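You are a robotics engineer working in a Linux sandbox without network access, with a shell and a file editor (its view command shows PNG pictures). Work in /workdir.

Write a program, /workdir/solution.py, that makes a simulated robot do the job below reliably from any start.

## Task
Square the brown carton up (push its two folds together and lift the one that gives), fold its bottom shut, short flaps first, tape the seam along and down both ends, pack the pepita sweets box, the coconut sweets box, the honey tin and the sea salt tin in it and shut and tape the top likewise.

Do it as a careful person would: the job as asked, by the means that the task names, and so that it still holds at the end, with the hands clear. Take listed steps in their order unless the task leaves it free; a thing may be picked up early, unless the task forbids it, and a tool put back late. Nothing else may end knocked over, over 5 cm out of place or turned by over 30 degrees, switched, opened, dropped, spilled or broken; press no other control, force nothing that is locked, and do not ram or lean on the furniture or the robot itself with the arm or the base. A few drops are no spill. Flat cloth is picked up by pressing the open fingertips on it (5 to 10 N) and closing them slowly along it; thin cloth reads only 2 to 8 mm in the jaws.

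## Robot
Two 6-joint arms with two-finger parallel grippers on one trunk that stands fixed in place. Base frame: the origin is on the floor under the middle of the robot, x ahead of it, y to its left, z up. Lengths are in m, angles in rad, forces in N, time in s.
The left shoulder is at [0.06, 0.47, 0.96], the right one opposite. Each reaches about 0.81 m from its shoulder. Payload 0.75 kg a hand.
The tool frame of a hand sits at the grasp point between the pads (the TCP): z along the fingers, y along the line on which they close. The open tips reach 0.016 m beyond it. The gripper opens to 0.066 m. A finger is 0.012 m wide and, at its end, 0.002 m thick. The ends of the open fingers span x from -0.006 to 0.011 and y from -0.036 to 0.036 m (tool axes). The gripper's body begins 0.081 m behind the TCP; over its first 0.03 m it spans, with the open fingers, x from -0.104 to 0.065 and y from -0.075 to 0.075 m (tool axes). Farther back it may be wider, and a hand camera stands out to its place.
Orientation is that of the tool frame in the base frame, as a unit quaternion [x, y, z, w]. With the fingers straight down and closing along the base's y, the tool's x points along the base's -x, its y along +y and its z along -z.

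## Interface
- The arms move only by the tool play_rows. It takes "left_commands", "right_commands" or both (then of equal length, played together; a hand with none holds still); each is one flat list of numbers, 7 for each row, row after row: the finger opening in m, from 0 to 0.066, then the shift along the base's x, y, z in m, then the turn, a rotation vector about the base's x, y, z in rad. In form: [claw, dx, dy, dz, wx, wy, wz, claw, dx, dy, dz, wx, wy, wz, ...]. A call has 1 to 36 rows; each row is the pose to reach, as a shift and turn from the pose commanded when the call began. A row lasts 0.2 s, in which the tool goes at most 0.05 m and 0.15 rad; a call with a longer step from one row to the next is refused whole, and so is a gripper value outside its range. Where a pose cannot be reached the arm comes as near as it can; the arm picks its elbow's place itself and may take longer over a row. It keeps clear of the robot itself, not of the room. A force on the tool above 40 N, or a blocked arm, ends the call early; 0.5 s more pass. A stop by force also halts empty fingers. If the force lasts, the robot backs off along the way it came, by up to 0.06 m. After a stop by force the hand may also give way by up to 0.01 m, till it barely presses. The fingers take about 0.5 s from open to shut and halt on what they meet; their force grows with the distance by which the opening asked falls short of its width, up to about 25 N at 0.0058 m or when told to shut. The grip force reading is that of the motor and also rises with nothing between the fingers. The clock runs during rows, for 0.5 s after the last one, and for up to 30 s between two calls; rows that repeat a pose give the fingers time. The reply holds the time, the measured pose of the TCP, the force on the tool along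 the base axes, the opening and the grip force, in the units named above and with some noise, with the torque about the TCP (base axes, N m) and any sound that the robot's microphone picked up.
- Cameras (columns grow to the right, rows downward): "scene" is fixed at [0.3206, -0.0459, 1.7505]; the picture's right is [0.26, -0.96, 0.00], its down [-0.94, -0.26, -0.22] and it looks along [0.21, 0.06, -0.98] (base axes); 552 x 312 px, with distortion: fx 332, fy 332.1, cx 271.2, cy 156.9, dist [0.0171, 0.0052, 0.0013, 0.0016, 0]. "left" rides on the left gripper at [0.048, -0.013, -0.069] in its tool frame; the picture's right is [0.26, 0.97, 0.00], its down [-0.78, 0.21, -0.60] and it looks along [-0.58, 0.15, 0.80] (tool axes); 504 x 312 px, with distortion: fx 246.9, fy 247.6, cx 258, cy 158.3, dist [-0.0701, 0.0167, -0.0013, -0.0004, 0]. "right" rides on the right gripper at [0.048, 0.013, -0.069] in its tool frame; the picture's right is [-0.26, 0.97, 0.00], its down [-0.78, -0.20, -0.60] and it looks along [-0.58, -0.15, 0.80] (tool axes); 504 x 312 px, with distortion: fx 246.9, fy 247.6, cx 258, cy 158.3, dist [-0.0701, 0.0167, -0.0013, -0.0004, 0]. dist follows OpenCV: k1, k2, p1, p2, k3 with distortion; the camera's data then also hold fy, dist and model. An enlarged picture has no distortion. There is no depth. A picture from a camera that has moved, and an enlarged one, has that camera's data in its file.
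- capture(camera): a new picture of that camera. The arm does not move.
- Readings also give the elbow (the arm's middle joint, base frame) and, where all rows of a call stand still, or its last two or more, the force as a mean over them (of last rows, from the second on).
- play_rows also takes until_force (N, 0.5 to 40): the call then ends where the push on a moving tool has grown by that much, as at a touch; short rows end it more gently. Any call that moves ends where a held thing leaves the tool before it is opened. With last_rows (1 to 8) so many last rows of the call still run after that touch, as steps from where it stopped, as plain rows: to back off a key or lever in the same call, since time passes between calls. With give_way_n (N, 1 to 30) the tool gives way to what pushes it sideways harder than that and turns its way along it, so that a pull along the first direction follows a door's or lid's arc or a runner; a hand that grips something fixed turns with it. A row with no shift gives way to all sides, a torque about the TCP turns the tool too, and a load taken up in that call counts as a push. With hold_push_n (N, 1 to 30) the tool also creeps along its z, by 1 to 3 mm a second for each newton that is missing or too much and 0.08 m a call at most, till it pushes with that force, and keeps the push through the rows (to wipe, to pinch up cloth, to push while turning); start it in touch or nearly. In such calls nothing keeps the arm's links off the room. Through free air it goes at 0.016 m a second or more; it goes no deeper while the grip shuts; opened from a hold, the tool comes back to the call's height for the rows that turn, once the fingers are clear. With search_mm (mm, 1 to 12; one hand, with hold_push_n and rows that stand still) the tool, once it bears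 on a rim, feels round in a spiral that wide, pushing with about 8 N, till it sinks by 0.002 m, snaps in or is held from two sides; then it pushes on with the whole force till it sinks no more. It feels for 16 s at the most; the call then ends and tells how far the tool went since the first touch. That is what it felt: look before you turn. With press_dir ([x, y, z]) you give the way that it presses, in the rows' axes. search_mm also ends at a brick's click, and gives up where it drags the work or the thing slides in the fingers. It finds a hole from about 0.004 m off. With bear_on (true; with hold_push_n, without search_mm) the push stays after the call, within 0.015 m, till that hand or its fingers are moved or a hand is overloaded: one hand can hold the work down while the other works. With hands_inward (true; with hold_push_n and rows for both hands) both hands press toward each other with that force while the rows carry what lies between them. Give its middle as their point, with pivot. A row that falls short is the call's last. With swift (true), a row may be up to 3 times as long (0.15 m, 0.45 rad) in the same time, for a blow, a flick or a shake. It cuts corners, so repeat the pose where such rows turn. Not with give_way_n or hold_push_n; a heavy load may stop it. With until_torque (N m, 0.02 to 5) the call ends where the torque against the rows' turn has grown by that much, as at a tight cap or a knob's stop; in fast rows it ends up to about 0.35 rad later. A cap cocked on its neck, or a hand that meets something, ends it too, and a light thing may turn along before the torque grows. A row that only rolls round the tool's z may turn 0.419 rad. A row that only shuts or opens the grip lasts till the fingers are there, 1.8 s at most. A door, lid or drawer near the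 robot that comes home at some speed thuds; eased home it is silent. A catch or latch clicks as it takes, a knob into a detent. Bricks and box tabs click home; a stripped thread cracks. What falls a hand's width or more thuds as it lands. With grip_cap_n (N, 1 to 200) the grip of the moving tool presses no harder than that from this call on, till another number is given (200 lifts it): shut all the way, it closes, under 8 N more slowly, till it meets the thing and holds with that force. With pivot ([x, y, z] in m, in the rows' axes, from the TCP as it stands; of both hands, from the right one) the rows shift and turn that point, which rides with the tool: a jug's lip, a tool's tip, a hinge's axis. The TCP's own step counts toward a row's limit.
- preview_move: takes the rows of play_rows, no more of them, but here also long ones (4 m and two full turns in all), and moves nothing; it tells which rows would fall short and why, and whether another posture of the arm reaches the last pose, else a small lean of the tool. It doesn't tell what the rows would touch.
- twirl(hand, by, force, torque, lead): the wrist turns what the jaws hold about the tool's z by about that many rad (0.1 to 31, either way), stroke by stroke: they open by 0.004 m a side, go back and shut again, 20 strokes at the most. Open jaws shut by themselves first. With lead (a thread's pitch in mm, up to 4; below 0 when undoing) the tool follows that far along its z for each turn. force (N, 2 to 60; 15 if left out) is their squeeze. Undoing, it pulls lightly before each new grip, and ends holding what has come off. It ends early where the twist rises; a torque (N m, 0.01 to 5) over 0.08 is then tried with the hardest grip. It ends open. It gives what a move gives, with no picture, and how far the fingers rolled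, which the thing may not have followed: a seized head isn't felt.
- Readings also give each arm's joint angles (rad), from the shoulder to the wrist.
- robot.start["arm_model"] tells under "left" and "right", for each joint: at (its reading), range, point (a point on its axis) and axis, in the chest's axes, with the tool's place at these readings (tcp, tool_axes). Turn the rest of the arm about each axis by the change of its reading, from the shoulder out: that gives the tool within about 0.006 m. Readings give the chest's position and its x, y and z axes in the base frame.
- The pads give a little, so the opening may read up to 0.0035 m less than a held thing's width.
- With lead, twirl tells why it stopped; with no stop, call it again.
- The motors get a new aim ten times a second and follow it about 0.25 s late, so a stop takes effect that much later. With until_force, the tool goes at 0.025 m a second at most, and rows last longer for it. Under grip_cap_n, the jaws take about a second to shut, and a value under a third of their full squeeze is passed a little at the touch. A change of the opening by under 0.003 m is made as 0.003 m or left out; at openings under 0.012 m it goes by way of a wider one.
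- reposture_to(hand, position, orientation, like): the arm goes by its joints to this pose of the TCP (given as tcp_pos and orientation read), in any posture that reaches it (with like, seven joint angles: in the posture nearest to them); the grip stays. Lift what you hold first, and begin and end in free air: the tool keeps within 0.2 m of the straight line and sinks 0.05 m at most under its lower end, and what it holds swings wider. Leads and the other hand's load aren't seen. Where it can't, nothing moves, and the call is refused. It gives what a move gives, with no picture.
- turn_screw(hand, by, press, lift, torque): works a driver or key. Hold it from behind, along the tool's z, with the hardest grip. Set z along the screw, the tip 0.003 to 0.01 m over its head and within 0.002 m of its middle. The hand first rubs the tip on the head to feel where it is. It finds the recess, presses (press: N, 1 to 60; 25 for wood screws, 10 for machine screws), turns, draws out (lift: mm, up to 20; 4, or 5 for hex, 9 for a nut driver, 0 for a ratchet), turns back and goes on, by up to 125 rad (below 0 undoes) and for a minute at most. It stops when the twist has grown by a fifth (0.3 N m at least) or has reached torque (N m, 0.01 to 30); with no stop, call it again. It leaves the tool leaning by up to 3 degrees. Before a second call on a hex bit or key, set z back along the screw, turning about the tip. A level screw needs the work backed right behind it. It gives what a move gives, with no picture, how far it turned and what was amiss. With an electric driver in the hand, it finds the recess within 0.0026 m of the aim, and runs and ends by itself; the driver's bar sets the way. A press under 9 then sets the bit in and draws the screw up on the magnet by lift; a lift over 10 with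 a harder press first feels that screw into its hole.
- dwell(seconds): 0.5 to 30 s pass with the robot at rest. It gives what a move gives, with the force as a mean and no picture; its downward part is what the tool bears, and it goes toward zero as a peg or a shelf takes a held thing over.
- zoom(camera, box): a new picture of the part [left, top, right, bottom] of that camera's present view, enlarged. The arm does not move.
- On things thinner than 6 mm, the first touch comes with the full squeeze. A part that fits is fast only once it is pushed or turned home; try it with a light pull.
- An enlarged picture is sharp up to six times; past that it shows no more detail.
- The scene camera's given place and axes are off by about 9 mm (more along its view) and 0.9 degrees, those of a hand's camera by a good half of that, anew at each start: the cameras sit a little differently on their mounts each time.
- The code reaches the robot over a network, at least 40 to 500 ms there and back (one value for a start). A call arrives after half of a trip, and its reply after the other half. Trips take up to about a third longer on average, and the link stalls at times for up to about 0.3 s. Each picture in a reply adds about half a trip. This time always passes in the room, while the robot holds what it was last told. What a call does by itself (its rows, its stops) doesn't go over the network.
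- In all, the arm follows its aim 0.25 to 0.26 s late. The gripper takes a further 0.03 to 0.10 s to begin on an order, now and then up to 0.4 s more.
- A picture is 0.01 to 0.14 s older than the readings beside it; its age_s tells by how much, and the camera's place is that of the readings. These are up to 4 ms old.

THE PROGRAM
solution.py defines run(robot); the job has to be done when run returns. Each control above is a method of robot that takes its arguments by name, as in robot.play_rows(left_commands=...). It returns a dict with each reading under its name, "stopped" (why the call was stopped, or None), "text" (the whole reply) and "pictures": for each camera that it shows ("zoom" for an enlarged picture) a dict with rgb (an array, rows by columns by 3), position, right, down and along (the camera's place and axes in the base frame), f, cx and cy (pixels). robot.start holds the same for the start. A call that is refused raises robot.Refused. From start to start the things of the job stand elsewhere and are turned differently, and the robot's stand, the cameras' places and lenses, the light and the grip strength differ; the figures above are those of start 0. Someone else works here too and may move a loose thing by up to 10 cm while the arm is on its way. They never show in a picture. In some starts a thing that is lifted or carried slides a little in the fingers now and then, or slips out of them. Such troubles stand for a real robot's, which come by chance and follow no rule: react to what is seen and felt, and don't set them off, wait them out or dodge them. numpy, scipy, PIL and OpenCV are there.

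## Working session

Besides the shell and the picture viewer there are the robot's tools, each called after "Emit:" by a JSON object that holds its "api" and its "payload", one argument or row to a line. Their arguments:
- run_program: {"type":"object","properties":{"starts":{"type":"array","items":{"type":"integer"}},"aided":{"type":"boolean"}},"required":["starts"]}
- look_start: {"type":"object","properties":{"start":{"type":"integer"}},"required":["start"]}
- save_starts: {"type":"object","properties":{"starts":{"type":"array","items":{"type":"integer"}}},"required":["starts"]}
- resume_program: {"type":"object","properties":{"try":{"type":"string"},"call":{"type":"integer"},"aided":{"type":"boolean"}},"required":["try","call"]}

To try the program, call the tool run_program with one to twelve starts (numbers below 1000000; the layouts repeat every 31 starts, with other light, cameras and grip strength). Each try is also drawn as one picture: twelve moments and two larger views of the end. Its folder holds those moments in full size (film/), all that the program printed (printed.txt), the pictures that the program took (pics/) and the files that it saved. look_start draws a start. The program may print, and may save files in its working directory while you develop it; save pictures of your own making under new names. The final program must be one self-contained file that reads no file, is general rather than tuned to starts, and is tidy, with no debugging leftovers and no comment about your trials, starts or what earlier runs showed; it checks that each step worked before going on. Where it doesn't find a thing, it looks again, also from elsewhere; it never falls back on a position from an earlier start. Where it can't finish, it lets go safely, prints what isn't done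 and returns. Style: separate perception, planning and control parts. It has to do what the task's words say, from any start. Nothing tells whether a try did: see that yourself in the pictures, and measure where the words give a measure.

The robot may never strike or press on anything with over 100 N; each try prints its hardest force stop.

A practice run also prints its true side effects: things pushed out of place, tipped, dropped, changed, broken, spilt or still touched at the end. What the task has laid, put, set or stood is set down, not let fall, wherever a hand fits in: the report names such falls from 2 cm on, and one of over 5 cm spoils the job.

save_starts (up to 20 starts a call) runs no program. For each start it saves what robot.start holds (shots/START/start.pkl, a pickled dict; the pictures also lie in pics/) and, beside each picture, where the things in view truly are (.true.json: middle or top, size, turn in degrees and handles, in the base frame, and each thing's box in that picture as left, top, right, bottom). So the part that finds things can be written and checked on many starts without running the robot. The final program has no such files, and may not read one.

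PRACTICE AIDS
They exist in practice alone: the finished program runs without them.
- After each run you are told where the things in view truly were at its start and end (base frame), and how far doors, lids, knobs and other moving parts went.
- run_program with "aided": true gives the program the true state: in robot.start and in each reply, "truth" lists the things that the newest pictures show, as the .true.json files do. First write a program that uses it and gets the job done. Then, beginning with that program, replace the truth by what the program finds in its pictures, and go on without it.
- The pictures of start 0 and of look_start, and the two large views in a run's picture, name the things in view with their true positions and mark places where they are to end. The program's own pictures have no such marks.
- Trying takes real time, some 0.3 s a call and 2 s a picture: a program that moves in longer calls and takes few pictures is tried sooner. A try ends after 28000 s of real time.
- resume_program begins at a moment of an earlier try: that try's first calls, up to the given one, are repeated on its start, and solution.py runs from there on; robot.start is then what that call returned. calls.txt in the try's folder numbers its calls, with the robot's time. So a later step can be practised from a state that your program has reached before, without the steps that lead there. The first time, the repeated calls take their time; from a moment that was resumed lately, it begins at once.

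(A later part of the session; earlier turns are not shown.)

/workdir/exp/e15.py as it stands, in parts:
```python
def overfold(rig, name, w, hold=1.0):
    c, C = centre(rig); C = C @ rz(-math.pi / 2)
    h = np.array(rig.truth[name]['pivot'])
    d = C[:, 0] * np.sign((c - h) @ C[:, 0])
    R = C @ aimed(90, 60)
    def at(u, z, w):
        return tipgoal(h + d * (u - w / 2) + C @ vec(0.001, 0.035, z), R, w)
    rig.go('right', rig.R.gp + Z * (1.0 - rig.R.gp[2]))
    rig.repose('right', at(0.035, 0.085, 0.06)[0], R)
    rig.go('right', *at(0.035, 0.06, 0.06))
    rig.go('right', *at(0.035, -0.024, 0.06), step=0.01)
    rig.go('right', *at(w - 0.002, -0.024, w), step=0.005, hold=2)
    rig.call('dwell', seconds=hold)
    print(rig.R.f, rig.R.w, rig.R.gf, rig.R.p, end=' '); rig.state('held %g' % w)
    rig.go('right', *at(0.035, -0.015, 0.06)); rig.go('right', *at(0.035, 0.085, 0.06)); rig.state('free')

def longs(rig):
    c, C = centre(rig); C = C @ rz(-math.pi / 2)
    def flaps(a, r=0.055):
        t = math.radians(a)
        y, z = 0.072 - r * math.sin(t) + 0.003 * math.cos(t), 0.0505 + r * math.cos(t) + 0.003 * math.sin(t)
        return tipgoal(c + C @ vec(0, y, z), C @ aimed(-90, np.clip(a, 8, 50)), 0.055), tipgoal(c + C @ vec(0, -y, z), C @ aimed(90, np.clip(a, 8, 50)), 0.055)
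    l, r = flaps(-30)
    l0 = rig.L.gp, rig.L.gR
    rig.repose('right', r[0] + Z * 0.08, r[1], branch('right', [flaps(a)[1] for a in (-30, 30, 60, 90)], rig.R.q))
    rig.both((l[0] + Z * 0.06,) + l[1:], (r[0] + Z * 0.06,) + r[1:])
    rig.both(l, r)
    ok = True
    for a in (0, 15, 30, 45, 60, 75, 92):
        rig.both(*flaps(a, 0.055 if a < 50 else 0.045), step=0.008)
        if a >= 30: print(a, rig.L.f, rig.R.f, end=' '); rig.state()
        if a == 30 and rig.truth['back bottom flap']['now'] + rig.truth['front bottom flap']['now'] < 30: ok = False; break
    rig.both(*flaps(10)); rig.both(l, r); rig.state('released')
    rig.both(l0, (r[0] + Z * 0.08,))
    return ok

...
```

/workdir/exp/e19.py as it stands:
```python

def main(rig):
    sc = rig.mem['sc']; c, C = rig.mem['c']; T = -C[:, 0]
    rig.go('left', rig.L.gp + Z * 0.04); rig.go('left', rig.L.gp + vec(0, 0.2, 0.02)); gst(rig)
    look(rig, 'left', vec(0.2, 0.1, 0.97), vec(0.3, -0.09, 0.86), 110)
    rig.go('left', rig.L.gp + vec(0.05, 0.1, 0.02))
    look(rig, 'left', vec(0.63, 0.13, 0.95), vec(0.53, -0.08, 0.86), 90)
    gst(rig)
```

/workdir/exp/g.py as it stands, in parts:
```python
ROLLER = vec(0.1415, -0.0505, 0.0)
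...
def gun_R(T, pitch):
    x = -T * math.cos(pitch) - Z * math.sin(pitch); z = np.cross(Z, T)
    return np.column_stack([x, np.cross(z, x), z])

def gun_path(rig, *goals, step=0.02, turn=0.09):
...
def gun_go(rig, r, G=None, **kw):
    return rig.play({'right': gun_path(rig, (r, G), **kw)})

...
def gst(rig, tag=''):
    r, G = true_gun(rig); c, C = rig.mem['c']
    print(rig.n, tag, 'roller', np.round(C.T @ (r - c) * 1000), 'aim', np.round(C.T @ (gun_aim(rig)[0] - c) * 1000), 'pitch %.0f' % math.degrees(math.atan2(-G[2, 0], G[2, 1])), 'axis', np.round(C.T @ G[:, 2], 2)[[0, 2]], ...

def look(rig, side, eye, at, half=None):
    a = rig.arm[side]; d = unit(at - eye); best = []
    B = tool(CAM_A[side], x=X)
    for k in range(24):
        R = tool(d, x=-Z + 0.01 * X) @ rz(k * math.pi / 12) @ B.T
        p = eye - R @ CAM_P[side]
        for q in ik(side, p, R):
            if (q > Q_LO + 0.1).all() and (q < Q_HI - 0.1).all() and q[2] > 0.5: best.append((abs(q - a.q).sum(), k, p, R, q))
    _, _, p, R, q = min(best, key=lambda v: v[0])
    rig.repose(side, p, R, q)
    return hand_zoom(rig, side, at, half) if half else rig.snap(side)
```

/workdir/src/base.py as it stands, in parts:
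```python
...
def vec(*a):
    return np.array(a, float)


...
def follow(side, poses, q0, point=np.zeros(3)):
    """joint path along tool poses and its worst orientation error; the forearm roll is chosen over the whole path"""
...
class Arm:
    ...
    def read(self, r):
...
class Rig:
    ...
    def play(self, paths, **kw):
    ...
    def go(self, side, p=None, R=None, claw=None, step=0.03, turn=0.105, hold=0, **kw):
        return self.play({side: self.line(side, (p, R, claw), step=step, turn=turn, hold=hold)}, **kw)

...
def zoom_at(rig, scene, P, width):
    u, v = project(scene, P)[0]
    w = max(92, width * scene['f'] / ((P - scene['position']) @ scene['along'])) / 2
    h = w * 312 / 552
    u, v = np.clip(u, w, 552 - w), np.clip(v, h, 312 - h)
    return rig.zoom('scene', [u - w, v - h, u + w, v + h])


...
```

Emit:
{"api": "resume_program", "payload": {
  "try": "038_start3",
  "call": 225,
  "aided": true
}}

```text
start 3: the program ran to its end; ended at 352 s after 9 calls; force stops 0; side effects: pc gun is still touched; picture: runs/039_start3/film.png
truly, at the start (base frame, m): brown carton middle [0.478, -0.071, 0.732], turned -83.0 degrees; pepita sweets box middle [0.519, 0.236, 0.753], turned 77.0 degrees; brown carton inside top [0.434, -0.077, 0.803], turned -83.0 degrees; coconut sweets box middle [0.63, 0.325, 0.758], turned 85.0 degrees; honey tin middle [0.614, 0.221, 0.759], turned 81.0 degrees; sea salt tin middle [0.535, 0.339, 0.759], turned 81.0 degrees; brown carton front bottom flap middle [0.392, -0.082, 0.732], turned to 0.0 degrees (shut 90.0, open 0.0); brown carton back bottom flap middle [0.409, -0.221, 0.741], turned to 0.0 degrees (shut 90.0, open 0.0); brown carton left bottom flap middle [0.392, -0.052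, 0.738], turned to 0.0 degrees (shut 90.0, open 0.0); brown carton back wall middle [0.495, -0.21, 0.741], turned to 178.0 degrees (shut 90.0, open 0.0); brown carton left wall middle [0.474, -0.041, 0.738], turned to 2.0 degrees (shut 90.0, open 0.0); brown carton left top flap middle [0.556, -0.031, 0.738], turned to 0.0 degrees (shut 90.0, open 0.0); brown carton front top flap middle [0.564, -0.061, 0.732], turned to 0.0 degrees (shut 90.0, open 0.0); brown carton back top flap middle [0.581, -0.2, 0.741], turned to 0.0 degrees (shut 90.0, open 0.0); parts board middle [0.574, 0.278, 0.734], turned 81.0 degrees; red tape gun middle [0.572, -0.459, 0.759], turned 6.0 degrees
truly, at the end (base frame, m): pepita sweets box middle [0.519, 0.236, 0.753], turned 77.0 degrees; brown carton inside top [0.412, -0.081, 0.896], turned 2.0 degrees; coconut sweets box middle [0.63, 0.325, 0.758], turned 85.0 degrees; honey tin middle [0.614, 0.221, 0.759], turned 81.0 degrees; sea salt tin middle [0.535, 0.339, 0.759], turned 81.0 degrees; red tape gun middle [0.232, -0.103, 0.992], turned -1.0 degrees; brown carton left bottom flap middle [0.348, -0.085, 0.898], turned to 90.0 degrees (shut 90.0, open 0.0); brown carton right bottom flap middle [0.48, -0.077, 0.898], turned to 90.0 degrees (shut 90.0, open 0.0); brown carton left wall middle [0.312, -0.086, 0.851], turned to 88.2 degrees (shut 90.0, open 0.0); brown carton back wall middle [0.413, -0.009, 0.851], turned to 91.8 degrees (shut 90.0, open 0.0); brown carton back bottom flap middle [0.415, -0.045, 0.902], turned to 90.3 degrees (shut 90.0, open 0.0); brown carton right top flap middle [0.516, -0.077, 0.769], turned to -0.0 degrees (shut 90.0, open 0.0); brown carton front bottom flap middle [0.414, -0.117, 0.902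], turned to 89.8 degrees (shut 90.0, open 0.0); brown carton back top flap middle [0.413, -0.009, 0.765], turned to -0.8 degrees (shut 90.0, open 0.0); brown carton left top flap middle [0.312, -0.086, 0.769], turned to 0.0 degrees (shut 90.0, open 0.0); carton leaflet middle [0.859, -0.019, 0.863], turned -87.0 degrees
truly, parts that move: brown carton front bottom flap turns from 90 (shut) to 0 (open) degrees: 0 at the start, 0 to 89.9 on the way, 89.8 at the end; brown carton back bottom flap turns from 90 (shut) to 0 (open) degrees: 0 at the start, 0 to 90.3 on the way, 90.3 at the end; brown carton left bottom flap turns from 90 (shut) to 0 (open) degrees: 0 at the start, 0 to 90 on the way, 90 at the end; brown carton back wall turns from 90 (shut) to 0 (open) degrees: 178 at the start, 91.8 to 178 on the way, 91.8 at the end; brown carton left wall turns from 90 (shut) to 0 (open) degrees: 2 at the start, 2 to 88.2 on the way, 88.2 at the end; brown carton left top flap turns from 90 (shut) to 0 (open) degrees: 0 at the start, 0 to 0 on the way, 0 at the end; brown carton front top flap turns from 90 (shut) to 0 (open) degrees: 0 at the start, 0 to 0 on the way, 0 at the end; brown carton back top flap turns from 90 (shut) to 0 (open) degrees: 0 at the start, -4.7 to 0.1 on the way, -0.8 at the end
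227  roller [-168.  -20.  -60.] aim [-163.  -22.  -65.] pitch 66 axis [-0.01  0.02] [ 1.   1.3 -4.2] [ 2.6 -1.6 -1.2] [0.412, -0.081, 0.896] [89.8, 90.3] 
234  roller [-170.  -19.  -61.] aim [-163.  -22.  -65.] pitch 67 axis [-0.    0.01] [ 0.9  1.2 -3.6] [-4.   1.1  0.6] [0.412, -0.081, 0.896] [89.8, 90.3]
```

```bash
cd /workdir; tools/last 2 1.2 4
```

```text
runs/039_start3
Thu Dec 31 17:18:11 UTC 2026
```

View /tmp/a.png

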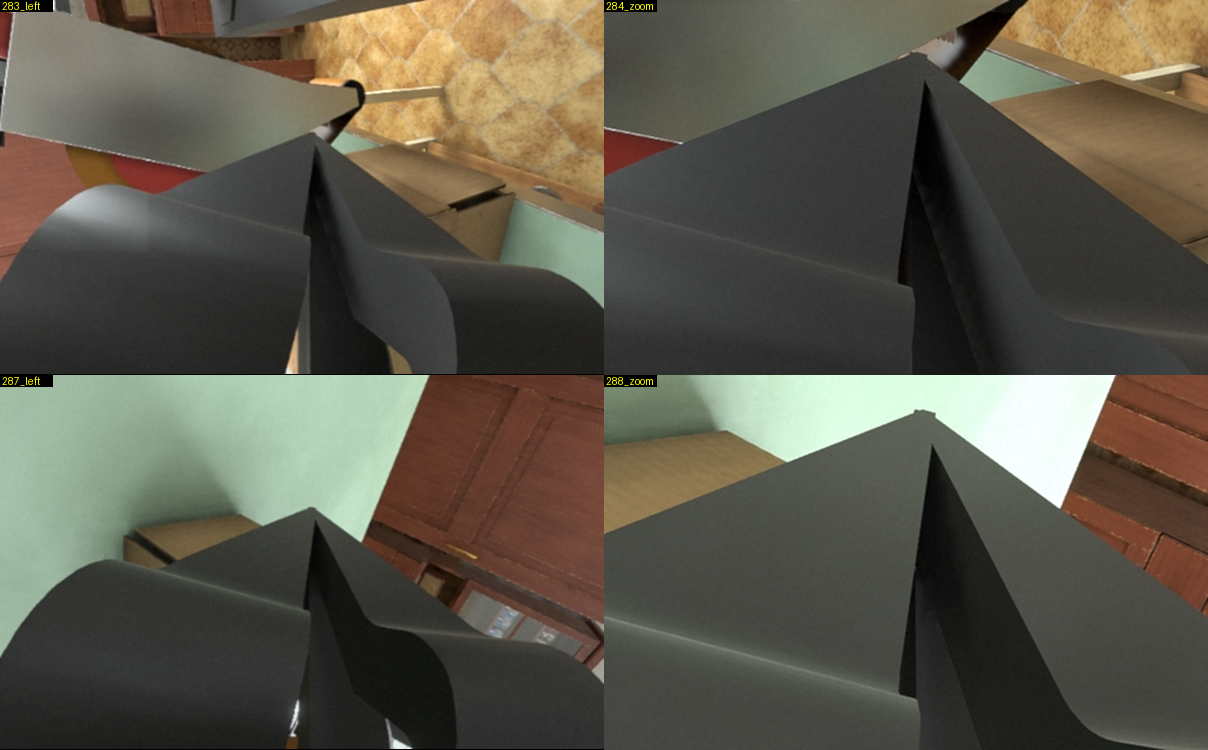

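```bash
cd /workdir; sed -i 's/    B = tool(CAM_A\[side\], x=X)/    B = tool(vec(-0.33, CAM_A[side][1] * 0.5, 0.94), x=X)\n    if a.claw < 0.06: rig.go(side, claw=OPEN)/' exp/g.py; sed -i 's/, 110)/)/; s/, 90)$/)/' exp/e19.py; tools/mk exp/e19.py exp/g.py 38:225; tools/dry 38:225 v 2>&1 | grep -v roller | tail
```

```text
dry ok: 8 calls, 11 s
```

Emit:
{"api": "resume_program", "payload": {
  "try": "038_start3",
  "call": 225,
  "aided": true
}}

```text
start 3: the program ran to its end; ended at 354 s after 8 calls; force stops 0; side effects: pc gun is still touched; picture: runs/040_start3/film.png
truly, at the start (base frame, m): brown carton middle [0.478, -0.071, 0.732], turned -83.0 degrees; pepita sweets box middle [0.519, 0.236, 0.753], turned 77.0 degrees; brown carton inside top [0.434, -0.077, 0.803], turned -83.0 degrees; coconut sweets box middle [0.63, 0.325, 0.758], turned 85.0 degrees; honey tin middle [0.614, 0.221, 0.759], turned 81.0 degrees; sea salt tin middle [0.535, 0.339, 0.759], turned 81.0 degrees; brown carton front bottom flap middle [0.392, -0.082, 0.732], turned to 0.0 degrees (shut 90.0, open 0.0); brown carton back bottom flap middle [0.409, -0.221, 0.741], turned to 0.0 degrees (shut 90.0, open 0.0); brown carton left bottom flap middle [0.392, -0.052, 0.738], turned to 0.0 degrees (shut 90.0, open 0.0); brown carton back wall middle [0.495, -0.21, 0.741], turned to 178.0 degrees (shut 90.0, open 0.0); brown carton left wall middle [0.474, -0.041, 0.738], turned to 2.0 degrees (shut 90.0, open 0.0); brown carton left top flap middle [0.556, -0.031, 0.738], turned to 0.0 degrees (shut 90.0, open 0.0); brown carton front top flap middle [0.564, -0.061, 0.732], turned to 0.0 degrees (shut 90.0, open 0.0); brown carton back top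 flap middle [0.581, -0.2, 0.741], turned to 0.0 degrees (shut 90.0, open 0.0); parts board middle [0.574, 0.278, 0.734], turned 81.0 degrees; red tape gun middle [0.572, -0.459, 0.759], turned 6.0 degrees
truly, at the end (base frame, m): brown carton middle [0.415, -0.153, 0.851], turned 2.0 degrees; pepita sweets box middle [0.519, 0.236, 0.753], turned 77.0 degrees; brown carton inside top [0.412, -0.081, 0.896], turned 2.0 degrees; coconut sweets box middle [0.63, 0.325, 0.758], turned 85.0 degrees; honey tin middle [0.614, 0.221, 0.759], turned 81.0 degrees; sea salt tin middle [0.535, 0.339, 0.759], turned 81.0 degrees; red tape gun middle [0.232, -0.104, 0.992], turned -1.0 degrees; brown carton left bottom flap middle [0.348, -0.085, 0.898], turned to 90.0 degrees (shut 90.0, open 0.0); brown carton right wall middle [0.516, -0.077, 0.851], turned to 88.2 degrees (shut 90.0, open 0.0); brown carton right bottom flap middle [0.48, -0.077, 0.898], turned to 90.0 degrees (shut 90.0, open 0.0); brown carton left wall middle [0.312, -0.086, 0.851], turned to 88.2 degrees (shut 90.0, open 0.0); brown carton back wall middle [0.413, -0.009, 0.851], turned to 91.8 degrees (shut 90.0, open 0.0); brown carton back bottom flap middle [0.415, -0.045, 0.902], turned to 90.3 degrees (shut 90.0, open 0.0); brown carton right top flap middle [0.516, -0.077, 0.769], turned to -0.0 degrees (shut 90.0, open 0.0); brown carton front bottom flap middle [0.414, -0.117, 0.902], turned to 89.8 degrees (shut 90.0, open 0.0); brown carton back top flap middle [0.413, -0.009, 0.765], turned to -0.8 degrees (shut 90.0, open 0.0)
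truly, parts that move: brown carton front bottom flap turns from 90 (shut) to 0 (open) degrees: 0 at the start, 0 to 89.8 on the way, 89.8 at the end; brown carton back bottom flap turns from 90 (shut) to 0 (open) degrees: 0 at the start, 0 to 90.3 on the way, 90.3 at the end; brown carton left bottom flap turns from 90 (shut) to 0 (open) degrees: 0 at the start, 0 to 90 on the way, 90 at the end; brown carton back wall turns from 90 (shut) to 0 (open) degrees: 178 at the start, 91.8 to 178 on the way, 91.8 at the end; brown carton left wall turns from 90 (shut) to 0 (open) degrees: 2 at the start, 2 to 88.2 on the way, 88.2 at the end; brown carton left top flap turns from 90 (shut) to 0 (open) degrees: 0 at the start, 0 to 0 on the way, 0 at the end; brown carton front top flap turns from 90 (shut) to 0 (open) degrees: 0 at the start, 0 to 0 on the way, 0 at the end; brown carton back top flap turns from 90 (shut) to 0 (open) degrees: 0 at the start, -4.7 to 0 on the way, -0.8 at the end
227  roller [-168.  -20.  -60.] aim [-163.  -22.  -65.] pitch 66 axis [-0.01  0.02] [ 1.   1.3 -4.2] [ 2.6 -1.6 -1.2] [0.412, -0.081, 0.896] [89.8, 90.3] 
233  roller [-170.  -21.  -61.] aim [-163.  -22.  -65.] pitch 67 axis [-0.01  0.02] [ 1.5  1.3 -3.7] [-3.8  1.7  0. ] [0.412, -0.081, 0.896] [89.8, 90.3]
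```

```bash
cd /workdir; tools/last 2 1.4 2
```

```text
runs/040_start3
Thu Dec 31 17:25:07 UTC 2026
```

View /tmp/a.png

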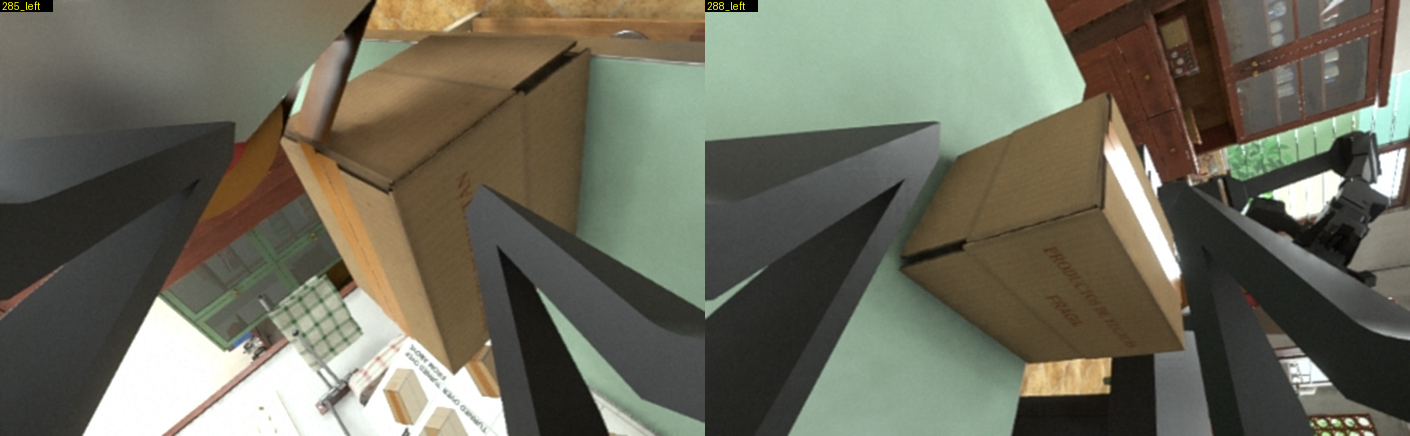

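```bash
cd /workdir; cat > exp/e17.py <<'E'

def main(rig):
    sc = rig.mem['sc']; c, C = rig.mem['c']; T = -C[:, 0]
    def to(x, z, pitch, tag='', step=0.008):
        gun_go(rig, c + C @ vec(x, -0.012, z), gun_R(T, math.radians(pitch)), step=step); gst(rig, tag)
    rig.go('left', rig.L.gp + vec(0.01, 0, -0.025))
    to(0.12, -0.06, 80)
    to(0.10, -0.06, 80)
    to(0.085, -0.06, 80)
    to(0.085, -0.04, 80)
    to(0.085, -0.02, 80)
    to(0.15, -0.01, 80)
    zoom_at(rig, sc, c + C[:, 0] * 0.1, 0.3)
    rig.go('left', rig.L.gp + Z * 0.07); rig.go('left', rig.L.gp + vec(0, 0.2, 0.02))
    look(rig, 'left', vec(0.6, 0.13, 0.95), vec(0.53, -0.08, 0.87))
E
tools/mk exp/e17.py exp/g.py 36:196; tools/dry 36:196 2>&1 | tail -4
```

```text
dry ok: 13 calls, 16 s
```

Emit:
{"api": "resume_program", "payload": {
  "try": "036_start3",
  "call": 196,
  "aided": true
}}

```text
start 3: the program ran to its end; ended at 326 s after 13 calls; force stops 0; side effects: pc gun is still touched; picture: runs/041_start3/film.png
truly, at the start (base frame, m): brown carton middle [0.478, -0.071, 0.732], turned -83.0 degrees; pepita sweets box middle [0.519, 0.236, 0.753], turned 77.0 degrees; brown carton inside top [0.434, -0.077, 0.803], turned -83.0 degrees; coconut sweets box middle [0.63, 0.325, 0.758], turned 85.0 degrees; honey tin middle [0.614, 0.221, 0.759], turned 81.0 degrees; sea salt tin middle [0.535, 0.339, 0.759], turned 81.0 degrees; brown carton front bottom flap middle [0.392, -0.082, 0.732], turned to 0.0 degrees (shut 90.0, open 0.0); brown carton back bottom flap middle [0.409, -0.221, 0.741], turned to 0.0 degrees (shut 90.0, open 0.0); brown carton left bottom flap middle [0.392, -0.052, 0.738], turned to 0.0 degrees (shut 90.0, open 0.0); brown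 carton back wall middle [0.495, -0.21, 0.741], turned to 178.0 degrees (shut 90.0, open 0.0); brown carton left wall middle [0.474, -0.041, 0.738], turned to 2.0 degrees (shut 90.0, open 0.0); brown carton left top flap middle [0.556, -0.031, 0.738], turned to 0.0 degrees (shut 90.0, open 0.0); brown carton front top flap middle [0.564, -0.061, 0.732], turned to 0.0 degrees (shut 90.0, open 0.0); brown carton back top flap middle [0.581, -0.2, 0.741], turned to 0.0 degrees (shut 90.0, open 0.0); parts board middle [0.574, 0.278, 0.734], turned 81.0 degrees; red tape gun middle [0.572, -0.459, 0.759], turned 6.0 degrees
truly, at the end (base frame, m): brown carton middle [0.423, -0.016, 0.851], turned -46.0 degrees; pepita sweets box middle [0.519, 0.236, 0.753], turned 77.0 degrees; brown carton inside top [0.475, 0.033, 0.896], turned -46.0 degrees; coconut sweets box middle [0.63, 0.325, 0.758], turned 85.0 degrees; honey tin middle [0.614, 0.221, 0.759], turned 81.0 degrees; sea salt tin middle [0.535, 0.339, 0.759], turned 81.0 degrees; brown carton back bottom flap middle [0.51, 0.059, 0.924], turned to 53.2 degrees (shut 90.0, open 0.0); red tape gun middle [0.586, -0.082, 1.049], turned 25.0 degrees; brown carton back wall middle [0.53, 0.079, 0.851], turned to 92.2 degrees (shut 90.0, open 0.0); brown carton right bottom flap middle [0.523, -0.016, 0.899], turned to 88.6 degrees (shut 90.0, open 0.0); brown carton left bottom flap middle [0.43, 0.078, 0.899], turned to 88.5 degrees (shut 90.0, open 0.0); brown carton right wall middle [0.547, -0.043, 0.851], turned to 87.8 degrees (shut 90.0, open 0.0); brown carton front bottom flap middle [0.443, 0.003, 0.925], turned to 50.4 degrees (shut 90.0, open 0.0); brown carton back top flap middle [0.53, 0.078, 0.765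], turned to 1.4 degrees (shut 90.0, open 0.0); brown carton left wall middle [0.407, 0.105, 0.851], turned to 87.8 degrees (shut 90.0, open 0.0); brown carton right top flap middle [0.547, -0.043, 0.769], turned to -0.0 degrees (shut 90.0, open 0.0)
truly, parts that move: brown carton front bottom flap turns from 90 (shut) to 0 (open) degrees: 0 at the start, 0 to 87.7 on the way, 50.4 at the end; brown carton back bottom flap turns from 90 (shut) to 0 (open) degrees: 0 at the start, 0 to 90.3 on the way, 53.2 at the end; brown carton left bottom flap turns from 90 (shut) to 0 (open) degrees: 0 at the start, 0 to 90 on the way, 88.5 at the end; brown carton back wall turns from 90 (shut) to 0 (open) degrees: 178 at the start, 91.7 to 178 on the way, 92.2 at the end; brown carton left wall turns from 90 (shut) to 0 (open) degrees: 2 at the start, 2 to 88.3 on the way, 87.8 at the end; brown carton left top flap turns from 90 (shut) to 0 (open) degrees: 0 at the start, 0 to 0 on the way, 0 at the end; brown carton front top flap turns from 90 (shut) to 0 (open) degrees: 0 at the start, 0 to 0 on the way, 0 at the end; brown carton back top flap turns from 90 (shut) to 0 (open) degrees: 0 at the start, -11.2 to 2 on the way, 1.4 at the end
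198  roller [119.  -0. -54.] aim [120. -12. -60.] pitch 81 axis [ 0.02 -0.06] [ 6.2  2.2 -3.4] [-8.2  5.2 25.1] [0.414, -0.095, 0.895] [86.4, 90.3] 
199  roller [119. -10. -52.] aim [100. -12. -60.] pitch 77 axis [ 0.01 -0.05] [ 8.3  2.1 -4.3] [-8.3  3.3 24.6] [0.414, -0.095, 0.895] [86.4, 90.3] {'heard': 'rip'}
200  roller [120. -12. -53.] aim [ 85. -12. -60.] pitch 74 axis [ 0.01 -0.07] [11.5  1.6 -4.4] [-7.1  3.9 24.5] [0.414, -0.095, 0.895] [86.4, 90.3] 
201  roller [119. -12. -34.] aim [ 85. -12. -40.] pitch 74 axis [ 0.01 -0.07] [ 6.7  0.8 -5.9] [-8.5  4.3 25.5] [0.414, -0.095, 0.895] [86.4, 90.3] {'heard': 'rip'}
202  roller [118. -13. -16.] aim [ 85. -12. -20.] pitch 74 axis [ 0.   -0.06] [ 5.7 -0.2 -5.6] [-8.   4.1 26.8] [0.414, -0.096, 0.895] [86.3, 90.3] {'heard': 'rip'}
203  roller [146.   3.  -2.] aim [150. -12. -10.] pitch 81 axis [ 0.03 -0.08] [-4.3 -2.  -6.3] [-8.6  4.1 25.6] [0.414, -0.096, 0.895] [86.3, 90.3]
```

```bash
cd /workdir; tools/last 2 1.2 2
```

```text
runs/041_start3
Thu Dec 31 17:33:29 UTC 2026
```

View /tmp/a.png

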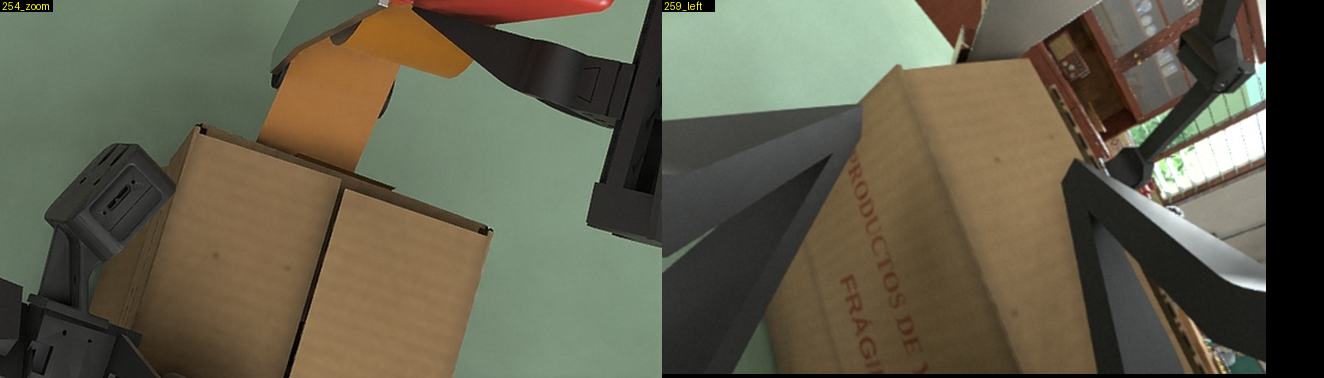

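```bash
cd /workdir
cat > exp/e17.py <<'E'

def main(rig):
    sc = rig.mem['sc']; c, C = rig.mem['c']; T = -C[:, 0]
    rig.R.point = rig.mem['grip'][1].T @ (ROLLER - rig.mem['grip'][0])
    def to(*gs, step=0.008):
        rig.play({'right': gun_path(rig, *[(c + C @ vec(x, -0.015, z), gun_R(T, math.radians(pitch))) for x, z, pitch in gs], step=step, turn=0.06)}); gst(rig)
    to((0.125, -0.065, 80), (0.092, -0.065, 80))
    to((0.092, -0.005, 80))
    to((0.07, -0.004, 75), (0.03, -0.005, 65))
    p = rig.L.gp.copy()
    rig.go('left', p + Z * 0.04); rig.go('left', p + C @ vec(0, 0.09, 0.04))
    to((-0.04, -0.005, 50), (-0.095, -0.005, 25))
    rig.go('left', p + C @ vec(0.085, 0.09, 0.04)); rig.go('left', p + C @ vec(0.085, 0, 0.04)); rig.go('left', p + C @ vec(0.085, 0.005, -0.005), step=0.008)
    to((-0.11, -0.012, 25), (-0.11, -0.02, 25))
    to((-0.092, -0.02, 25))
    to((-0.092, -0.055, 25))
    for pitch in (40, 50, 60, 70):
        to((-0.095, -0.055, pitch))
    to((-0.095, -0.065, 70))
    to((-0.095, -0.075, 70))
    to((-0.15, -0.075, 60))
    rig.go('left', rig.L.gp + Z * 0.06); rig.go('left', rig.L.gp + vec(0, 0.2, 0.02))
    look(rig, 'left', vec(0.22, 0.1, 0.92), vec(0.3, -0.09, 0.86))
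E
tools/mk exp/e17.py exp/g.py 36:196; tools/dry 36:196 2>&1 | tail -4
```

```text
dry ok: 24 calls, 36 s
```

Emit:
{"api": "resume_program", "payload": {
  "try": "036_start3",
  "call": 196,
  "aided": true
}}

```text
start 3: the program ran to its end; ended at 348 s after 24 calls; force stops 0; side effects: pc gun is still touched; picture: runs/042_start3/film.png
truly, at the start (base frame, m): brown carton middle [0.478, -0.071, 0.732], turned -83.0 degrees; pepita sweets box middle [0.519, 0.236, 0.753], turned 77.0 degrees; brown carton inside top [0.434, -0.077, 0.803], turned -83.0 degrees; coconut sweets box middle [0.63, 0.325, 0.758], turned 85.0 degrees; honey tin middle [0.614, 0.221, 0.759], turned 81.0 degrees; sea salt tin middle [0.535, 0.339, 0.759], turned 81.0 degrees; brown carton front bottom flap middle [0.392, -0.082, 0.732], turned to 0.0 degrees (shut 90.0, open 0.0); brown carton back bottom flap middle [0.409, -0.221, 0.741], turned to 0.0 degrees (shut 90.0, open 0.0); brown carton left bottom flap middle [0.392, -0.052, 0.738], turned to 0.0 degrees (shut 90.0, open 0.0); brown carton back wall middle [0.495, -0.21, 0.741], turned to 178.0 degrees (shut 90.0, open 0.0); brown carton left wall middle [0.474, -0.041, 0.738], turned to 2.0 degrees (shut 90.0, open 0.0); brown carton left top flap middle [0.556, -0.031, 0.738], turned to 0.0 degrees (shut 90.0, open 0.0); brown carton front top flap middle [0.564, -0.061, 0.732], turned to 0.0 degrees (shut 90.0, open 0.0); brown carton back top flap middle [0.581, -0.2, 0.741], turned to 0.0 degrees (shut 90.0, open 0.0); parts board middle [0.574, 0.278, 0.734], turned 81.0 degrees; red tape gun middle [0.572, -0.459, 0.759], turned 6.0 degrees
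truly, at the end (base frame, m): brown carton middle [0.423, -0.15, 0.851], turned 4.0 degrees; pepita sweets box middle [0.519, 0.236, 0.753], turned 77.0 degrees; brown carton inside top [0.417, -0.078, 0.896], turned 4.0 degrees; coconut sweets box middle [0.63, 0.325, 0.758], turned 85.0 degrees; honey tin middle [0.614, 0.221, 0.759], turned 81.0 degrees; sea salt tin middle [0.535, 0.339, 0.759], turned 81.0 degrees; red tape gun middle [0.228, -0.097, 0.981], turned -7.0 degrees; brown carton left wall middle [0.318, -0.086, 0.851], turned to 88.3 degrees (shut 90.0, open 0.0); brown carton left bottom flap middle [0.353, -0.084, 0.898], turned to 90.0 degrees (shut 90.0, open 0.0); brown carton back wall middle [0.416, -0.006, 0.851], turned to 91.7 degrees (shut 90.0, open 0.0); brown carton back bottom flap middle [0.418, -0.042, 0.902], turned to 90.3 degrees (shut 90.0, open 0.0); brown carton left top flap middle [0.318, -0.086, 0.769], turned to 0.0 degrees (shut 90.0, open 0.0); brown carton back top flap middle [0.416, -0.007, 0.765], turned to 1.9 degrees (shut 90.0, open 0.0); brown carton front bottom flap middle [0.42, -0.114, 0.903], turned to 88.0 degrees (shut 90.0, open 0.0); brown carton right bottom flap middle [0.485, -0.072, 0.898], turned to 90.0 degrees (shut 90.0, open 0.0); brown carton right wall middle [0.521, -0.07, 0.851], turned to 88.3 degrees (shut 90.0, open 0.0)
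truly, parts that move: brown carton front bottom flap turns from 90 (shut) to 0 (open) degrees: 0 at the start, 0 to 88 on the way, 88 at the end; brown carton back bottom flap turns from 90 (shut) to 0 (open) degrees: 0 at the start, 0 to 90.3 on the way, 90.3 at the end; brown carton left bottom flap turns from 90 (shut) to 0 (open) degrees: 0 at the start, 0 to 90 on the way, 90 at the end; brown carton back wall turns from 90 (shut) to 0 (open) degrees: 178 at the start, 91.7 to 178 on the way, 91.7 at the end; brown carton left wall turns from 90 (shut) to 0 (open) degrees: 2 at the start, 2 to 88.3 on the way, 88.3 at the end; brown carton left top flap turns from 90 (shut) to 0 (open) degrees: 0 at the start, 0 to 0 on the way, 0 at the end; brown carton front top flap turns from 90 (shut) to 0 (open) degrees: 0 at the start, 0 to 0 on the way, 0 at the end; brown carton back top flap turns from 90 (shut) to 0 (open) degrees: 0 at the start, -3.8 to 1.9 on the way, 1.9 at the end
197  roller [117. -12. -57.] aim [ 92. -15. -65.] pitch 77 axis [-0.   -0.07] [ 9.8  1.8 -3.7] [-2.3  1.4 13.2] [0.412, -0.085, 0.896] [87.7, 90.3] 
198  roller [111. -10.   4.] aim [ 92. -15.  -5.] pitch 77 axis [ 0.01 -0.06] [ 2.8 -0.4 -3. ] [-0.2  1.8 13. ] [0.412, -0.085, 0.896] [87.7, 90.3] {'heard': 'rip'}
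199  roller [33. -6. 15.] aim [ 30. -15.  -5.] pitch 64 axis [ 0.   -0.03] [1.3 0.9 0.8] [-1.9  1.4 14. ] [0.412, -0.085, 0.896] [87.8, 90.3] {'heard': 'rip, rip'}
202  roller [-87.  -8.  14.] aim [-95. -15.  -5.] pitch 20 axis [ 0.01 -0.  ] [ 0.6 -0.2  2.9] [ 0.9 -2.1 -0.9] [0.412, -0.081, 0.896] [88.0, 90.3] {'heard': 'rip, rip, rip'}
206  roller [-120.  -15.  -30.] aim [-110.  -15.  -20.] pitch 27 axis [-0.03  0.01] [ 0.   0.2 -3.7] [-5.4  3.4 17.1] [0.413, -0.086, 0.896] [88.0, 90.3] 
207  roller [-109.  -14.  -35.] aim [-92. -15. -20.] pitch 28 axis [-0.02  0.02] [-4.9 -0.1 -4.6] [-2.6  2.1 16.4] [0.416, -0.085, 0.896] [88.0, 90.3] {'heard': 'rip'}
208  roller [-110.  -16.  -71.] aim [-92. -15. -55.] pitch 29 axis [-0.02  0.02] [-5.5  1.1 -1.4] [-2.1  1.1 16.4] [0.417, -0.085, 0.896] [88.0, 90.3] 
209  roller [-110.  -18.  -66.] aim [-95. -15. -55.] pitch 44 axis [-0.02  0.02] [-1.4  1.1 -5. ] [-3.4  2.1 16.7] [0.417, -0.085, 0.896] [88.0, 90.3] 
210  roller [-111.  -19.  -60.] aim [-95. -15. -55.] pitch 53 axis [-0.03  0.04] [-2.7  1.4 -5.1] [-3.5  1.6 17.3] [0.417, -0.085, 0.896] [88.0, 90.3] 
211  roller [-125.  -14.  -58.] aim [-95. -15. -55.] pitch 65 axis [-0.    0.04] [-8.  -2.   0.8] [-3.6  1.3 16.5] [0.417, -0.085, 0.896] [88.0, 90.3] {'heard': 'snap'}
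212  roller [-126.   -3.  -45.] aim [-95. -15. -55.] pitch 74 axis [0.01 0.01] [-9.2 -1.3  2.2] [-2.3  0.3 16.1] [0.418, -0.085, 0.896] [88.0, 90.3] 
213  roller [-128.   -3.  -45.] aim [-95. -15. -65.] pitch 75 axis [-0.01  0.03] [-8.1 -0.2  8.3] [-1.  -0.3 16.8] [0.418, -0.085, 0.896] [88.0, 90.3] 
214  roller [-133.   -5.  -50.] aim [-95. -15. -75.] pitch 76 axis [-0.01  0.05] [-11.2   0.4  12. ] [-1.7  0.8 16.4] [0.418, -0.085, 0.896] [88.0, 90.3] 
215  roller [-169.  -19.  -71.] aim [-150.  -15.  -75.] pitch 65 axis [-0.04  0.05] [-0.1  2.3 -4. ] [-3.2  2.2 17.4] [0.418, -0.085, 0.896] [88.0, 90.3]
```

```bash
cd /workdir; tools/last 1 1.4 1
```

```text
runs/042_start3
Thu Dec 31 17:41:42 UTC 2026
```

View /tmp/a.png

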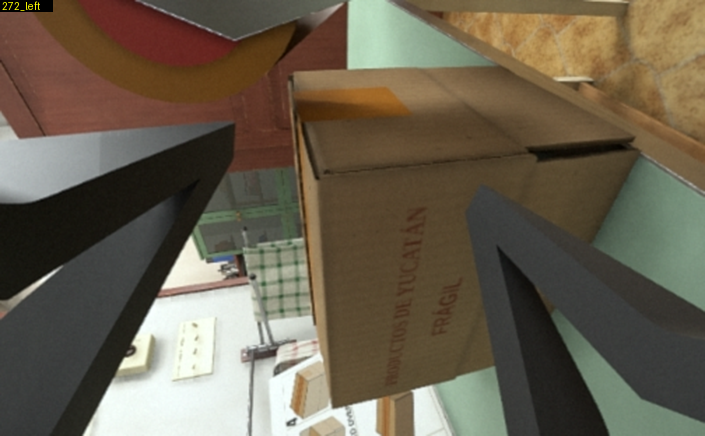

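```bash
cd /workdir
python3 - <<'E'
s=open('/workdir/exp/e15.py').read()
s=s.replace('''    rig.go('right', *at(w - 0.002, -0.024, w), step=0.005, hold=2)
''','''    goal, w = w, 0.036
    for i in range(8):
        rig.go('right', *at(w - 0.002, -0.024 - 0.001 * max(0, i - 3), w), step=0.005, hold=1)
        if rig.truth[name]['now'] > goal - 2: break
        if i < 3: w -= 0.0035
''')
s=s.replace("if a >= 30: print","if a in (30, 45): print").replace("for a in (0, 15, 30, 45, 60, 75, 92)","for a in (0, 15, 30, 45)").replace("if a == 30 and","if a == 45 and").replace("['now'] < 30","['now'] < 45")
s=s[:s.index('def main')]+'''def main(rig):
    for goal in (128, 134, 139):
        overfold(rig, 'right bottom flap', goal, 20); overfold(rig, 'left bottom flap', goal, 20)
        if longs(rig): return
'''
open('/workdir/exp/e20.py','w').write(s)
E
tools/mk exp/e20.py exp/g.py 34:147; tools/dry 34:147 2>&1 | tail -4
```

```text
dry ok: 120 calls, 255 s
```

Emit:
{"api": "resume_program", "payload": {
  "try": "034_start3",
  "call": 147,
  "aided": true
}}

```text
start 3: the program crashed; ended at 450 s after 93 calls; force stops 0; side effects: pc carton back bottom is still touched; pc carton front bottom is still touched; picture: runs/043_start3/film.png
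truly, at the start (base frame, m): brown carton middle [0.478, -0.071, 0.732], turned -83.0 degrees; pepita sweets box middle [0.519, 0.236, 0.753], turned 77.0 degrees; brown carton inside top [0.434, -0.077, 0.803], turned -83.0 degrees; coconut sweets box middle [0.63, 0.325, 0.758], turned 85.0 degrees; honey tin middle [0.614, 0.221, 0.759], turned 81.0 degrees; sea salt tin middle [0.535, 0.339, 0.759], turned 81.0 degrees; brown carton front bottom flap middle [0.392, -0.082, 0.732], turned to 0.0 degrees (shut 90.0, open 0.0); brown carton back bottom flap middle [0.409, -0.221, 0.741], turned to 0.0 degrees (shut 90.0, open 0.0); brown carton left bottom flap middle [0.392, -0.052, 0.738], turned to 0.0 degrees (shut 90.0, open 0.0); brown carton back wall middle [0.495, -0.21, 0.741], turned to 178.0 degrees (shut 90.0, open 0.0); brown carton left wall middle [0.474, -0.041, 0.738], turned to 2.0 degrees (shut 90.0, open 0.0); brown carton left top flap middle [0.556, -0.031, 0.738], turned to 0.0 degrees (shut 90.0, open 0.0); brown carton front top flap middle [0.564, -0.061, 0.732], turned to 0.0 degrees (shut 90.0, open 0.0); brown carton back top flap middle [0.581, -0.2, 0.741], turned to 0.0 degrees (shut 90.0, open 0.0); parts board middle [0.574, 0.278, 0.734], turned 81.0 degrees; red tape gun middle [0.572, -0.459, 0.759], turned 6.0 degrees
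truly, at the end (base frame, m): brown carton middle [0.431, -0.176, 0.85], turned 14.0 degrees; pepita sweets box middle [0.519, 0.236, 0.753], turned 77.0 degrees; brown carton inside top [0.413, -0.107, 0.895], turned 14.0 degrees; coconut sweets box middle [0.63, 0.325, 0.758], turned 85.0 degrees; honey tin middle [0.614, 0.221, 0.759], turned 81.0 degrees; sea salt tin middle [0.535, 0.339, 0.759], turned 81.0 degrees; brown carton back bottom flap middle [0.4, -0.044, 0.937], turned to 12.3 degrees (shut 90.0, open 0.0); brown carton front bottom flap middle [0.426, -0.159, 0.932], turned to 30.2 degrees (shut 90.0, open 0.0); brown carton right bottom flap middle [0.479, -0.089, 0.903], turned to 81.5 degrees (shut 90.0, open 0.0); brown carton back wall middle [0.398, -0.036, 0.851], turned to 91.4 degrees (shut 90.0, open 0.0); brown carton left bottom flap middle [0.351, -0.124, 0.9], turned to 86.2 degrees (shut 90.0, open 0.0); brown carton right wall middle [0.513, -0.081, 0.851], turned to 88.6 degrees (shut 90.0, open 0.0); brown carton back top flap middle [0.398, -0.035, 0.765], turned to -0.8 degrees (shut 90.0, open 0.0); brown carton front top flap middle [0.429, -0.168, 0.765], turned to 11.8 degrees (shut 90.0, open 0.0); red tape gun middle [0.572, -0.459, 0.759], turned 6.0 degrees; parts board middle [0.574, 0.278, 0.734], turned 81.0 degrees
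truly, parts that move: brown carton front bottom flap turns from 90 (shut) to 0 (open) degrees: 0 at the start, -2.7 to 40.6 on the way, 30.2 at the end; brown carton back bottom flap turns from 90 (shut) to 0 (open) degrees: 0 at the start, -1.4 to 19.8 on the way, 12.3 at the end; brown carton left bottom flap turns from 90 (shut) to 0 (open) degrees: 0 at the start, 0 to 134 on the way, 86.2 at the end; brown carton back wall turns from 90 (shut) to 0 (open) degrees: 178 at the start, 90 to 178 on the way, 91.4 at the end; brown carton left wall turns from 90 (shut) to 0 (open) degrees: 2 at the start, 2 to 90 on the way, 88.6 at the end; brown carton left top flap turns from 90 (shut) to 0 (open) degrees: 0 at the start, 0 to 0 on the way, 0 at the end; brown carton front top flap turns from 90 (shut) to 0 (open) degrees: 0 at the start, 0 to 18.8 on the way, 11.8 at the end; brown carton back top flap turns from 90 (shut) to 0 (open) degrees: 0 at the start, -1.3 to 1.2 on the way, -0.8 at the end
7.4 ([0.424, -0.159, 0.851], 1.0, 90)
192 free KBF=1 KW=92.6 LBF=80 LW=87.4 RBF=81 RW=87.4 ([0.412, -0.16, 0.851], 4.0, 90)
30 [-2.7  7.9  1.7] [ 1.4 -5.7 -0.1] 198  KBF=16 KW=90.5 FBF=15 LBF=80 LW=89.5 RBF=81 RW=89.5 ([0.417, -0.158, 0.851], 4.0, 90)
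45 [-2.3 14.7  4.1] [  0.3 -12.2   3.7] 199  KBF=20 KW=90.1 FBF=19 FTF=1 LBF=81 LW=89.9 RBF=81 RW=89.9 ([0.417, -0.159, 0.851], 4.0, 90)
201 released KBF=7 KW=91.3 FBF=6 FTF=1 LBF=80 LW=88.7 RBF=81 RW=88.7 ([0.413, -0.158, 0.851], 5.0, 90)
[ 1.1  2.6 19.8] 0.0251 0.1 [ 0.5041 -0.0433  0.9199] 215 held 0.0255 KBF=6 KTF=-1 KW=90 FBF=40 FTF=19 LBF=86 LW=90 RBF=92 RW=90 ([0.415, -0.185, 0.847], 5.0, 88)
217 free KBF=6 KW=90.2 FBF=21 FTF=8 LBF=82 LW=89.8 RBF=81 RW=89.8 ([0.414, -0.167, 0.851], 5.0, 90)
[ 0.8  0.2 13.1] 0.0254 1.0 [ 0.3181 -0.0708  0.8971] 230 held 0.0255 KBF=6 KW=92 FBF=32 FTF=10 LBF=134 LW=88 RBF=82 RW=88 ([0.427, -0.158, 0.851], 11.0, 90)
232 free KBF=6 KW=92 FBF=21 FTF=8 LBF=86 LW=88 RBF=81 RW=88 ([0.419, -0.161, 0.851], 15.0, 90)
30 [-2.2  5.6  1.4] [-0.1 -4.3  1. ] 238  KBF=11 KW=91.3 FBF=27 FTF=9 LBF=86 LW=88.7 RBF=81 RW=88.7 ([0.423, -0.171, 0.851], 16.0, 90)
45 [-4.  13.6  2.2] [ -0.5 -13.1   8. ] 239  KBF=12 KW=91.4 FBF=30 FTF=12 LBF=86 LW=88.6 RBF=81 RW=88.6 ([0.431, -0.176, 0.85], 14.0, 89)
239 left leans by 0.07
Traceback (most recent call last):
  File "solution.py", line 387, in run
    main(rig)
    ~~~~^^^^^
  File "solution.py", line 538, in main
    if longs(rig): return
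       ~~~~~^^^^^
  File "solution.py", line 531, in longs
    rig.both(*flaps(10)); rig.both(l, r); rig.state('released')
    ~~~~~~~~^^^^^^^^^^^^
  File "solution.py", line 305, in both
    return self.play({s: self.line(s, g, n=n, hold=hold) for s, g in zip(SIDES, (left, right))}, **kw)
           ~~~~~~~~~^^^^^^^^^^^^^^^^^^^^^^^^^^^^^^^^^^^^^^^^^^^^^^^^^^^^^^^^^^^^^^^^^^^^^^^^^^^^^^^^^^
  File "solution.py", line 277, in play
    r = self.call('play_rows', **args, **kw)
  File "solution.py", line 244, in call
    r = getattr(self.robot, name)(**kw)
Refused: row 6 steps farther than a row can; nothing moved
```

```bash
cd /workdir; head -12 runs/043_start3/printed.txt | cut -c1-150
```

```text
[2.1 1.1 0.3] 0.0346 1.8 [ 0.5074 -0.0497  0.8934] 153 held 0.036 KBF=1 KW=90.9 FTF=2 LBF=76 LW=89.1 RBF=129 RW=89.1 ([0.416, -0.157, 0.851], -3.0, 90
155 free KBF=1 KW=92.7 FTF=1 LBF=76 LW=87.3 RBF=86 RW=87.3 ([0.421, -0.157, 0.851], -5.0, 90)
[-2.1 -0.6  2.4] 0.0359 1.7 [ 0.3477 -0.0461  0.8919] 161 held 0.036 KBF=1 KW=92.6 FTF=1 LBF=130 LW=87.4 RBF=78 RW=87.4 ([0.426, -0.155, 0.851], -3.0,
163 free KBF=1 KW=92.6 FTF=1 LBF=77 LW=87.4 RBF=78 RW=87.4 ([0.413, -0.157, 0.851], -1.0, 90)
30 [-1.5  7.1  0.7] [ 0.1 -7.2 -0.5] 169  KBF=13 KW=90.1 FBF=14 LBF=77 LW=89.9 RBF=78 RW=89.9 ([0.418, -0.154, 0.851], -1.0, 90)
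45 [-2.4 14.6  2.8] [ -3.  -15.6   3.6] 170  KBF=14 KW=90.1 FBF=14 LBF=77 LW=89.9 RBF=78 RW=89.9 ([0.418, -0.154, 0.851], -1.0, 90)
172 released KBF=1 KW=91.8 FBF=1 LBF=76 LW=88.2 RBF=78 RW=88.2 ([0.412, -0.153, 0.851], 1.0, 90)
[-1.5 -1.8  3.5] 0.0281 2.5 [ 0.5049 -0.0499  0.8947] 181 held 0.029 KBF=1 KTF=1 KW=92.4 LBF=76 LW=87.6 RBF=134 RW=87.6 ([0.416, -0.163, 0.852], 2.0, 
183 free KBF=1 KTF=1 KW=92.8 LBF=76 LW=87.2 RBF=92 RW=87.2 ([0.419, -0.161, 0.851], -1.0, 90)
[-0.2  1.   1. ] 0.0321 2.1 [ 0.3364 -0.0571  0.8918] 190 held 0.0325 KBF=1 KW=92.6 LBF=134 LW=87.4 RBF=81 RW=87.4 ([0.424, -0.159, 0.851], 1.0, 90)
192 free KBF=1 KW=92.6 LBF=80 LW=87.4 RBF=81 RW=87.4 ([0.412, -0.16, 0.851], 4.0, 90)
30 [-2.7  7.9  1.7] [ 1.4 -5.7 -0.1] 198  KBF=16 KW=90.5 FBF=15 LBF=80 LW=89.5 RBF=81 RW=89.5 ([0.417, -0.158, 0.851], 4.0, 90)
```

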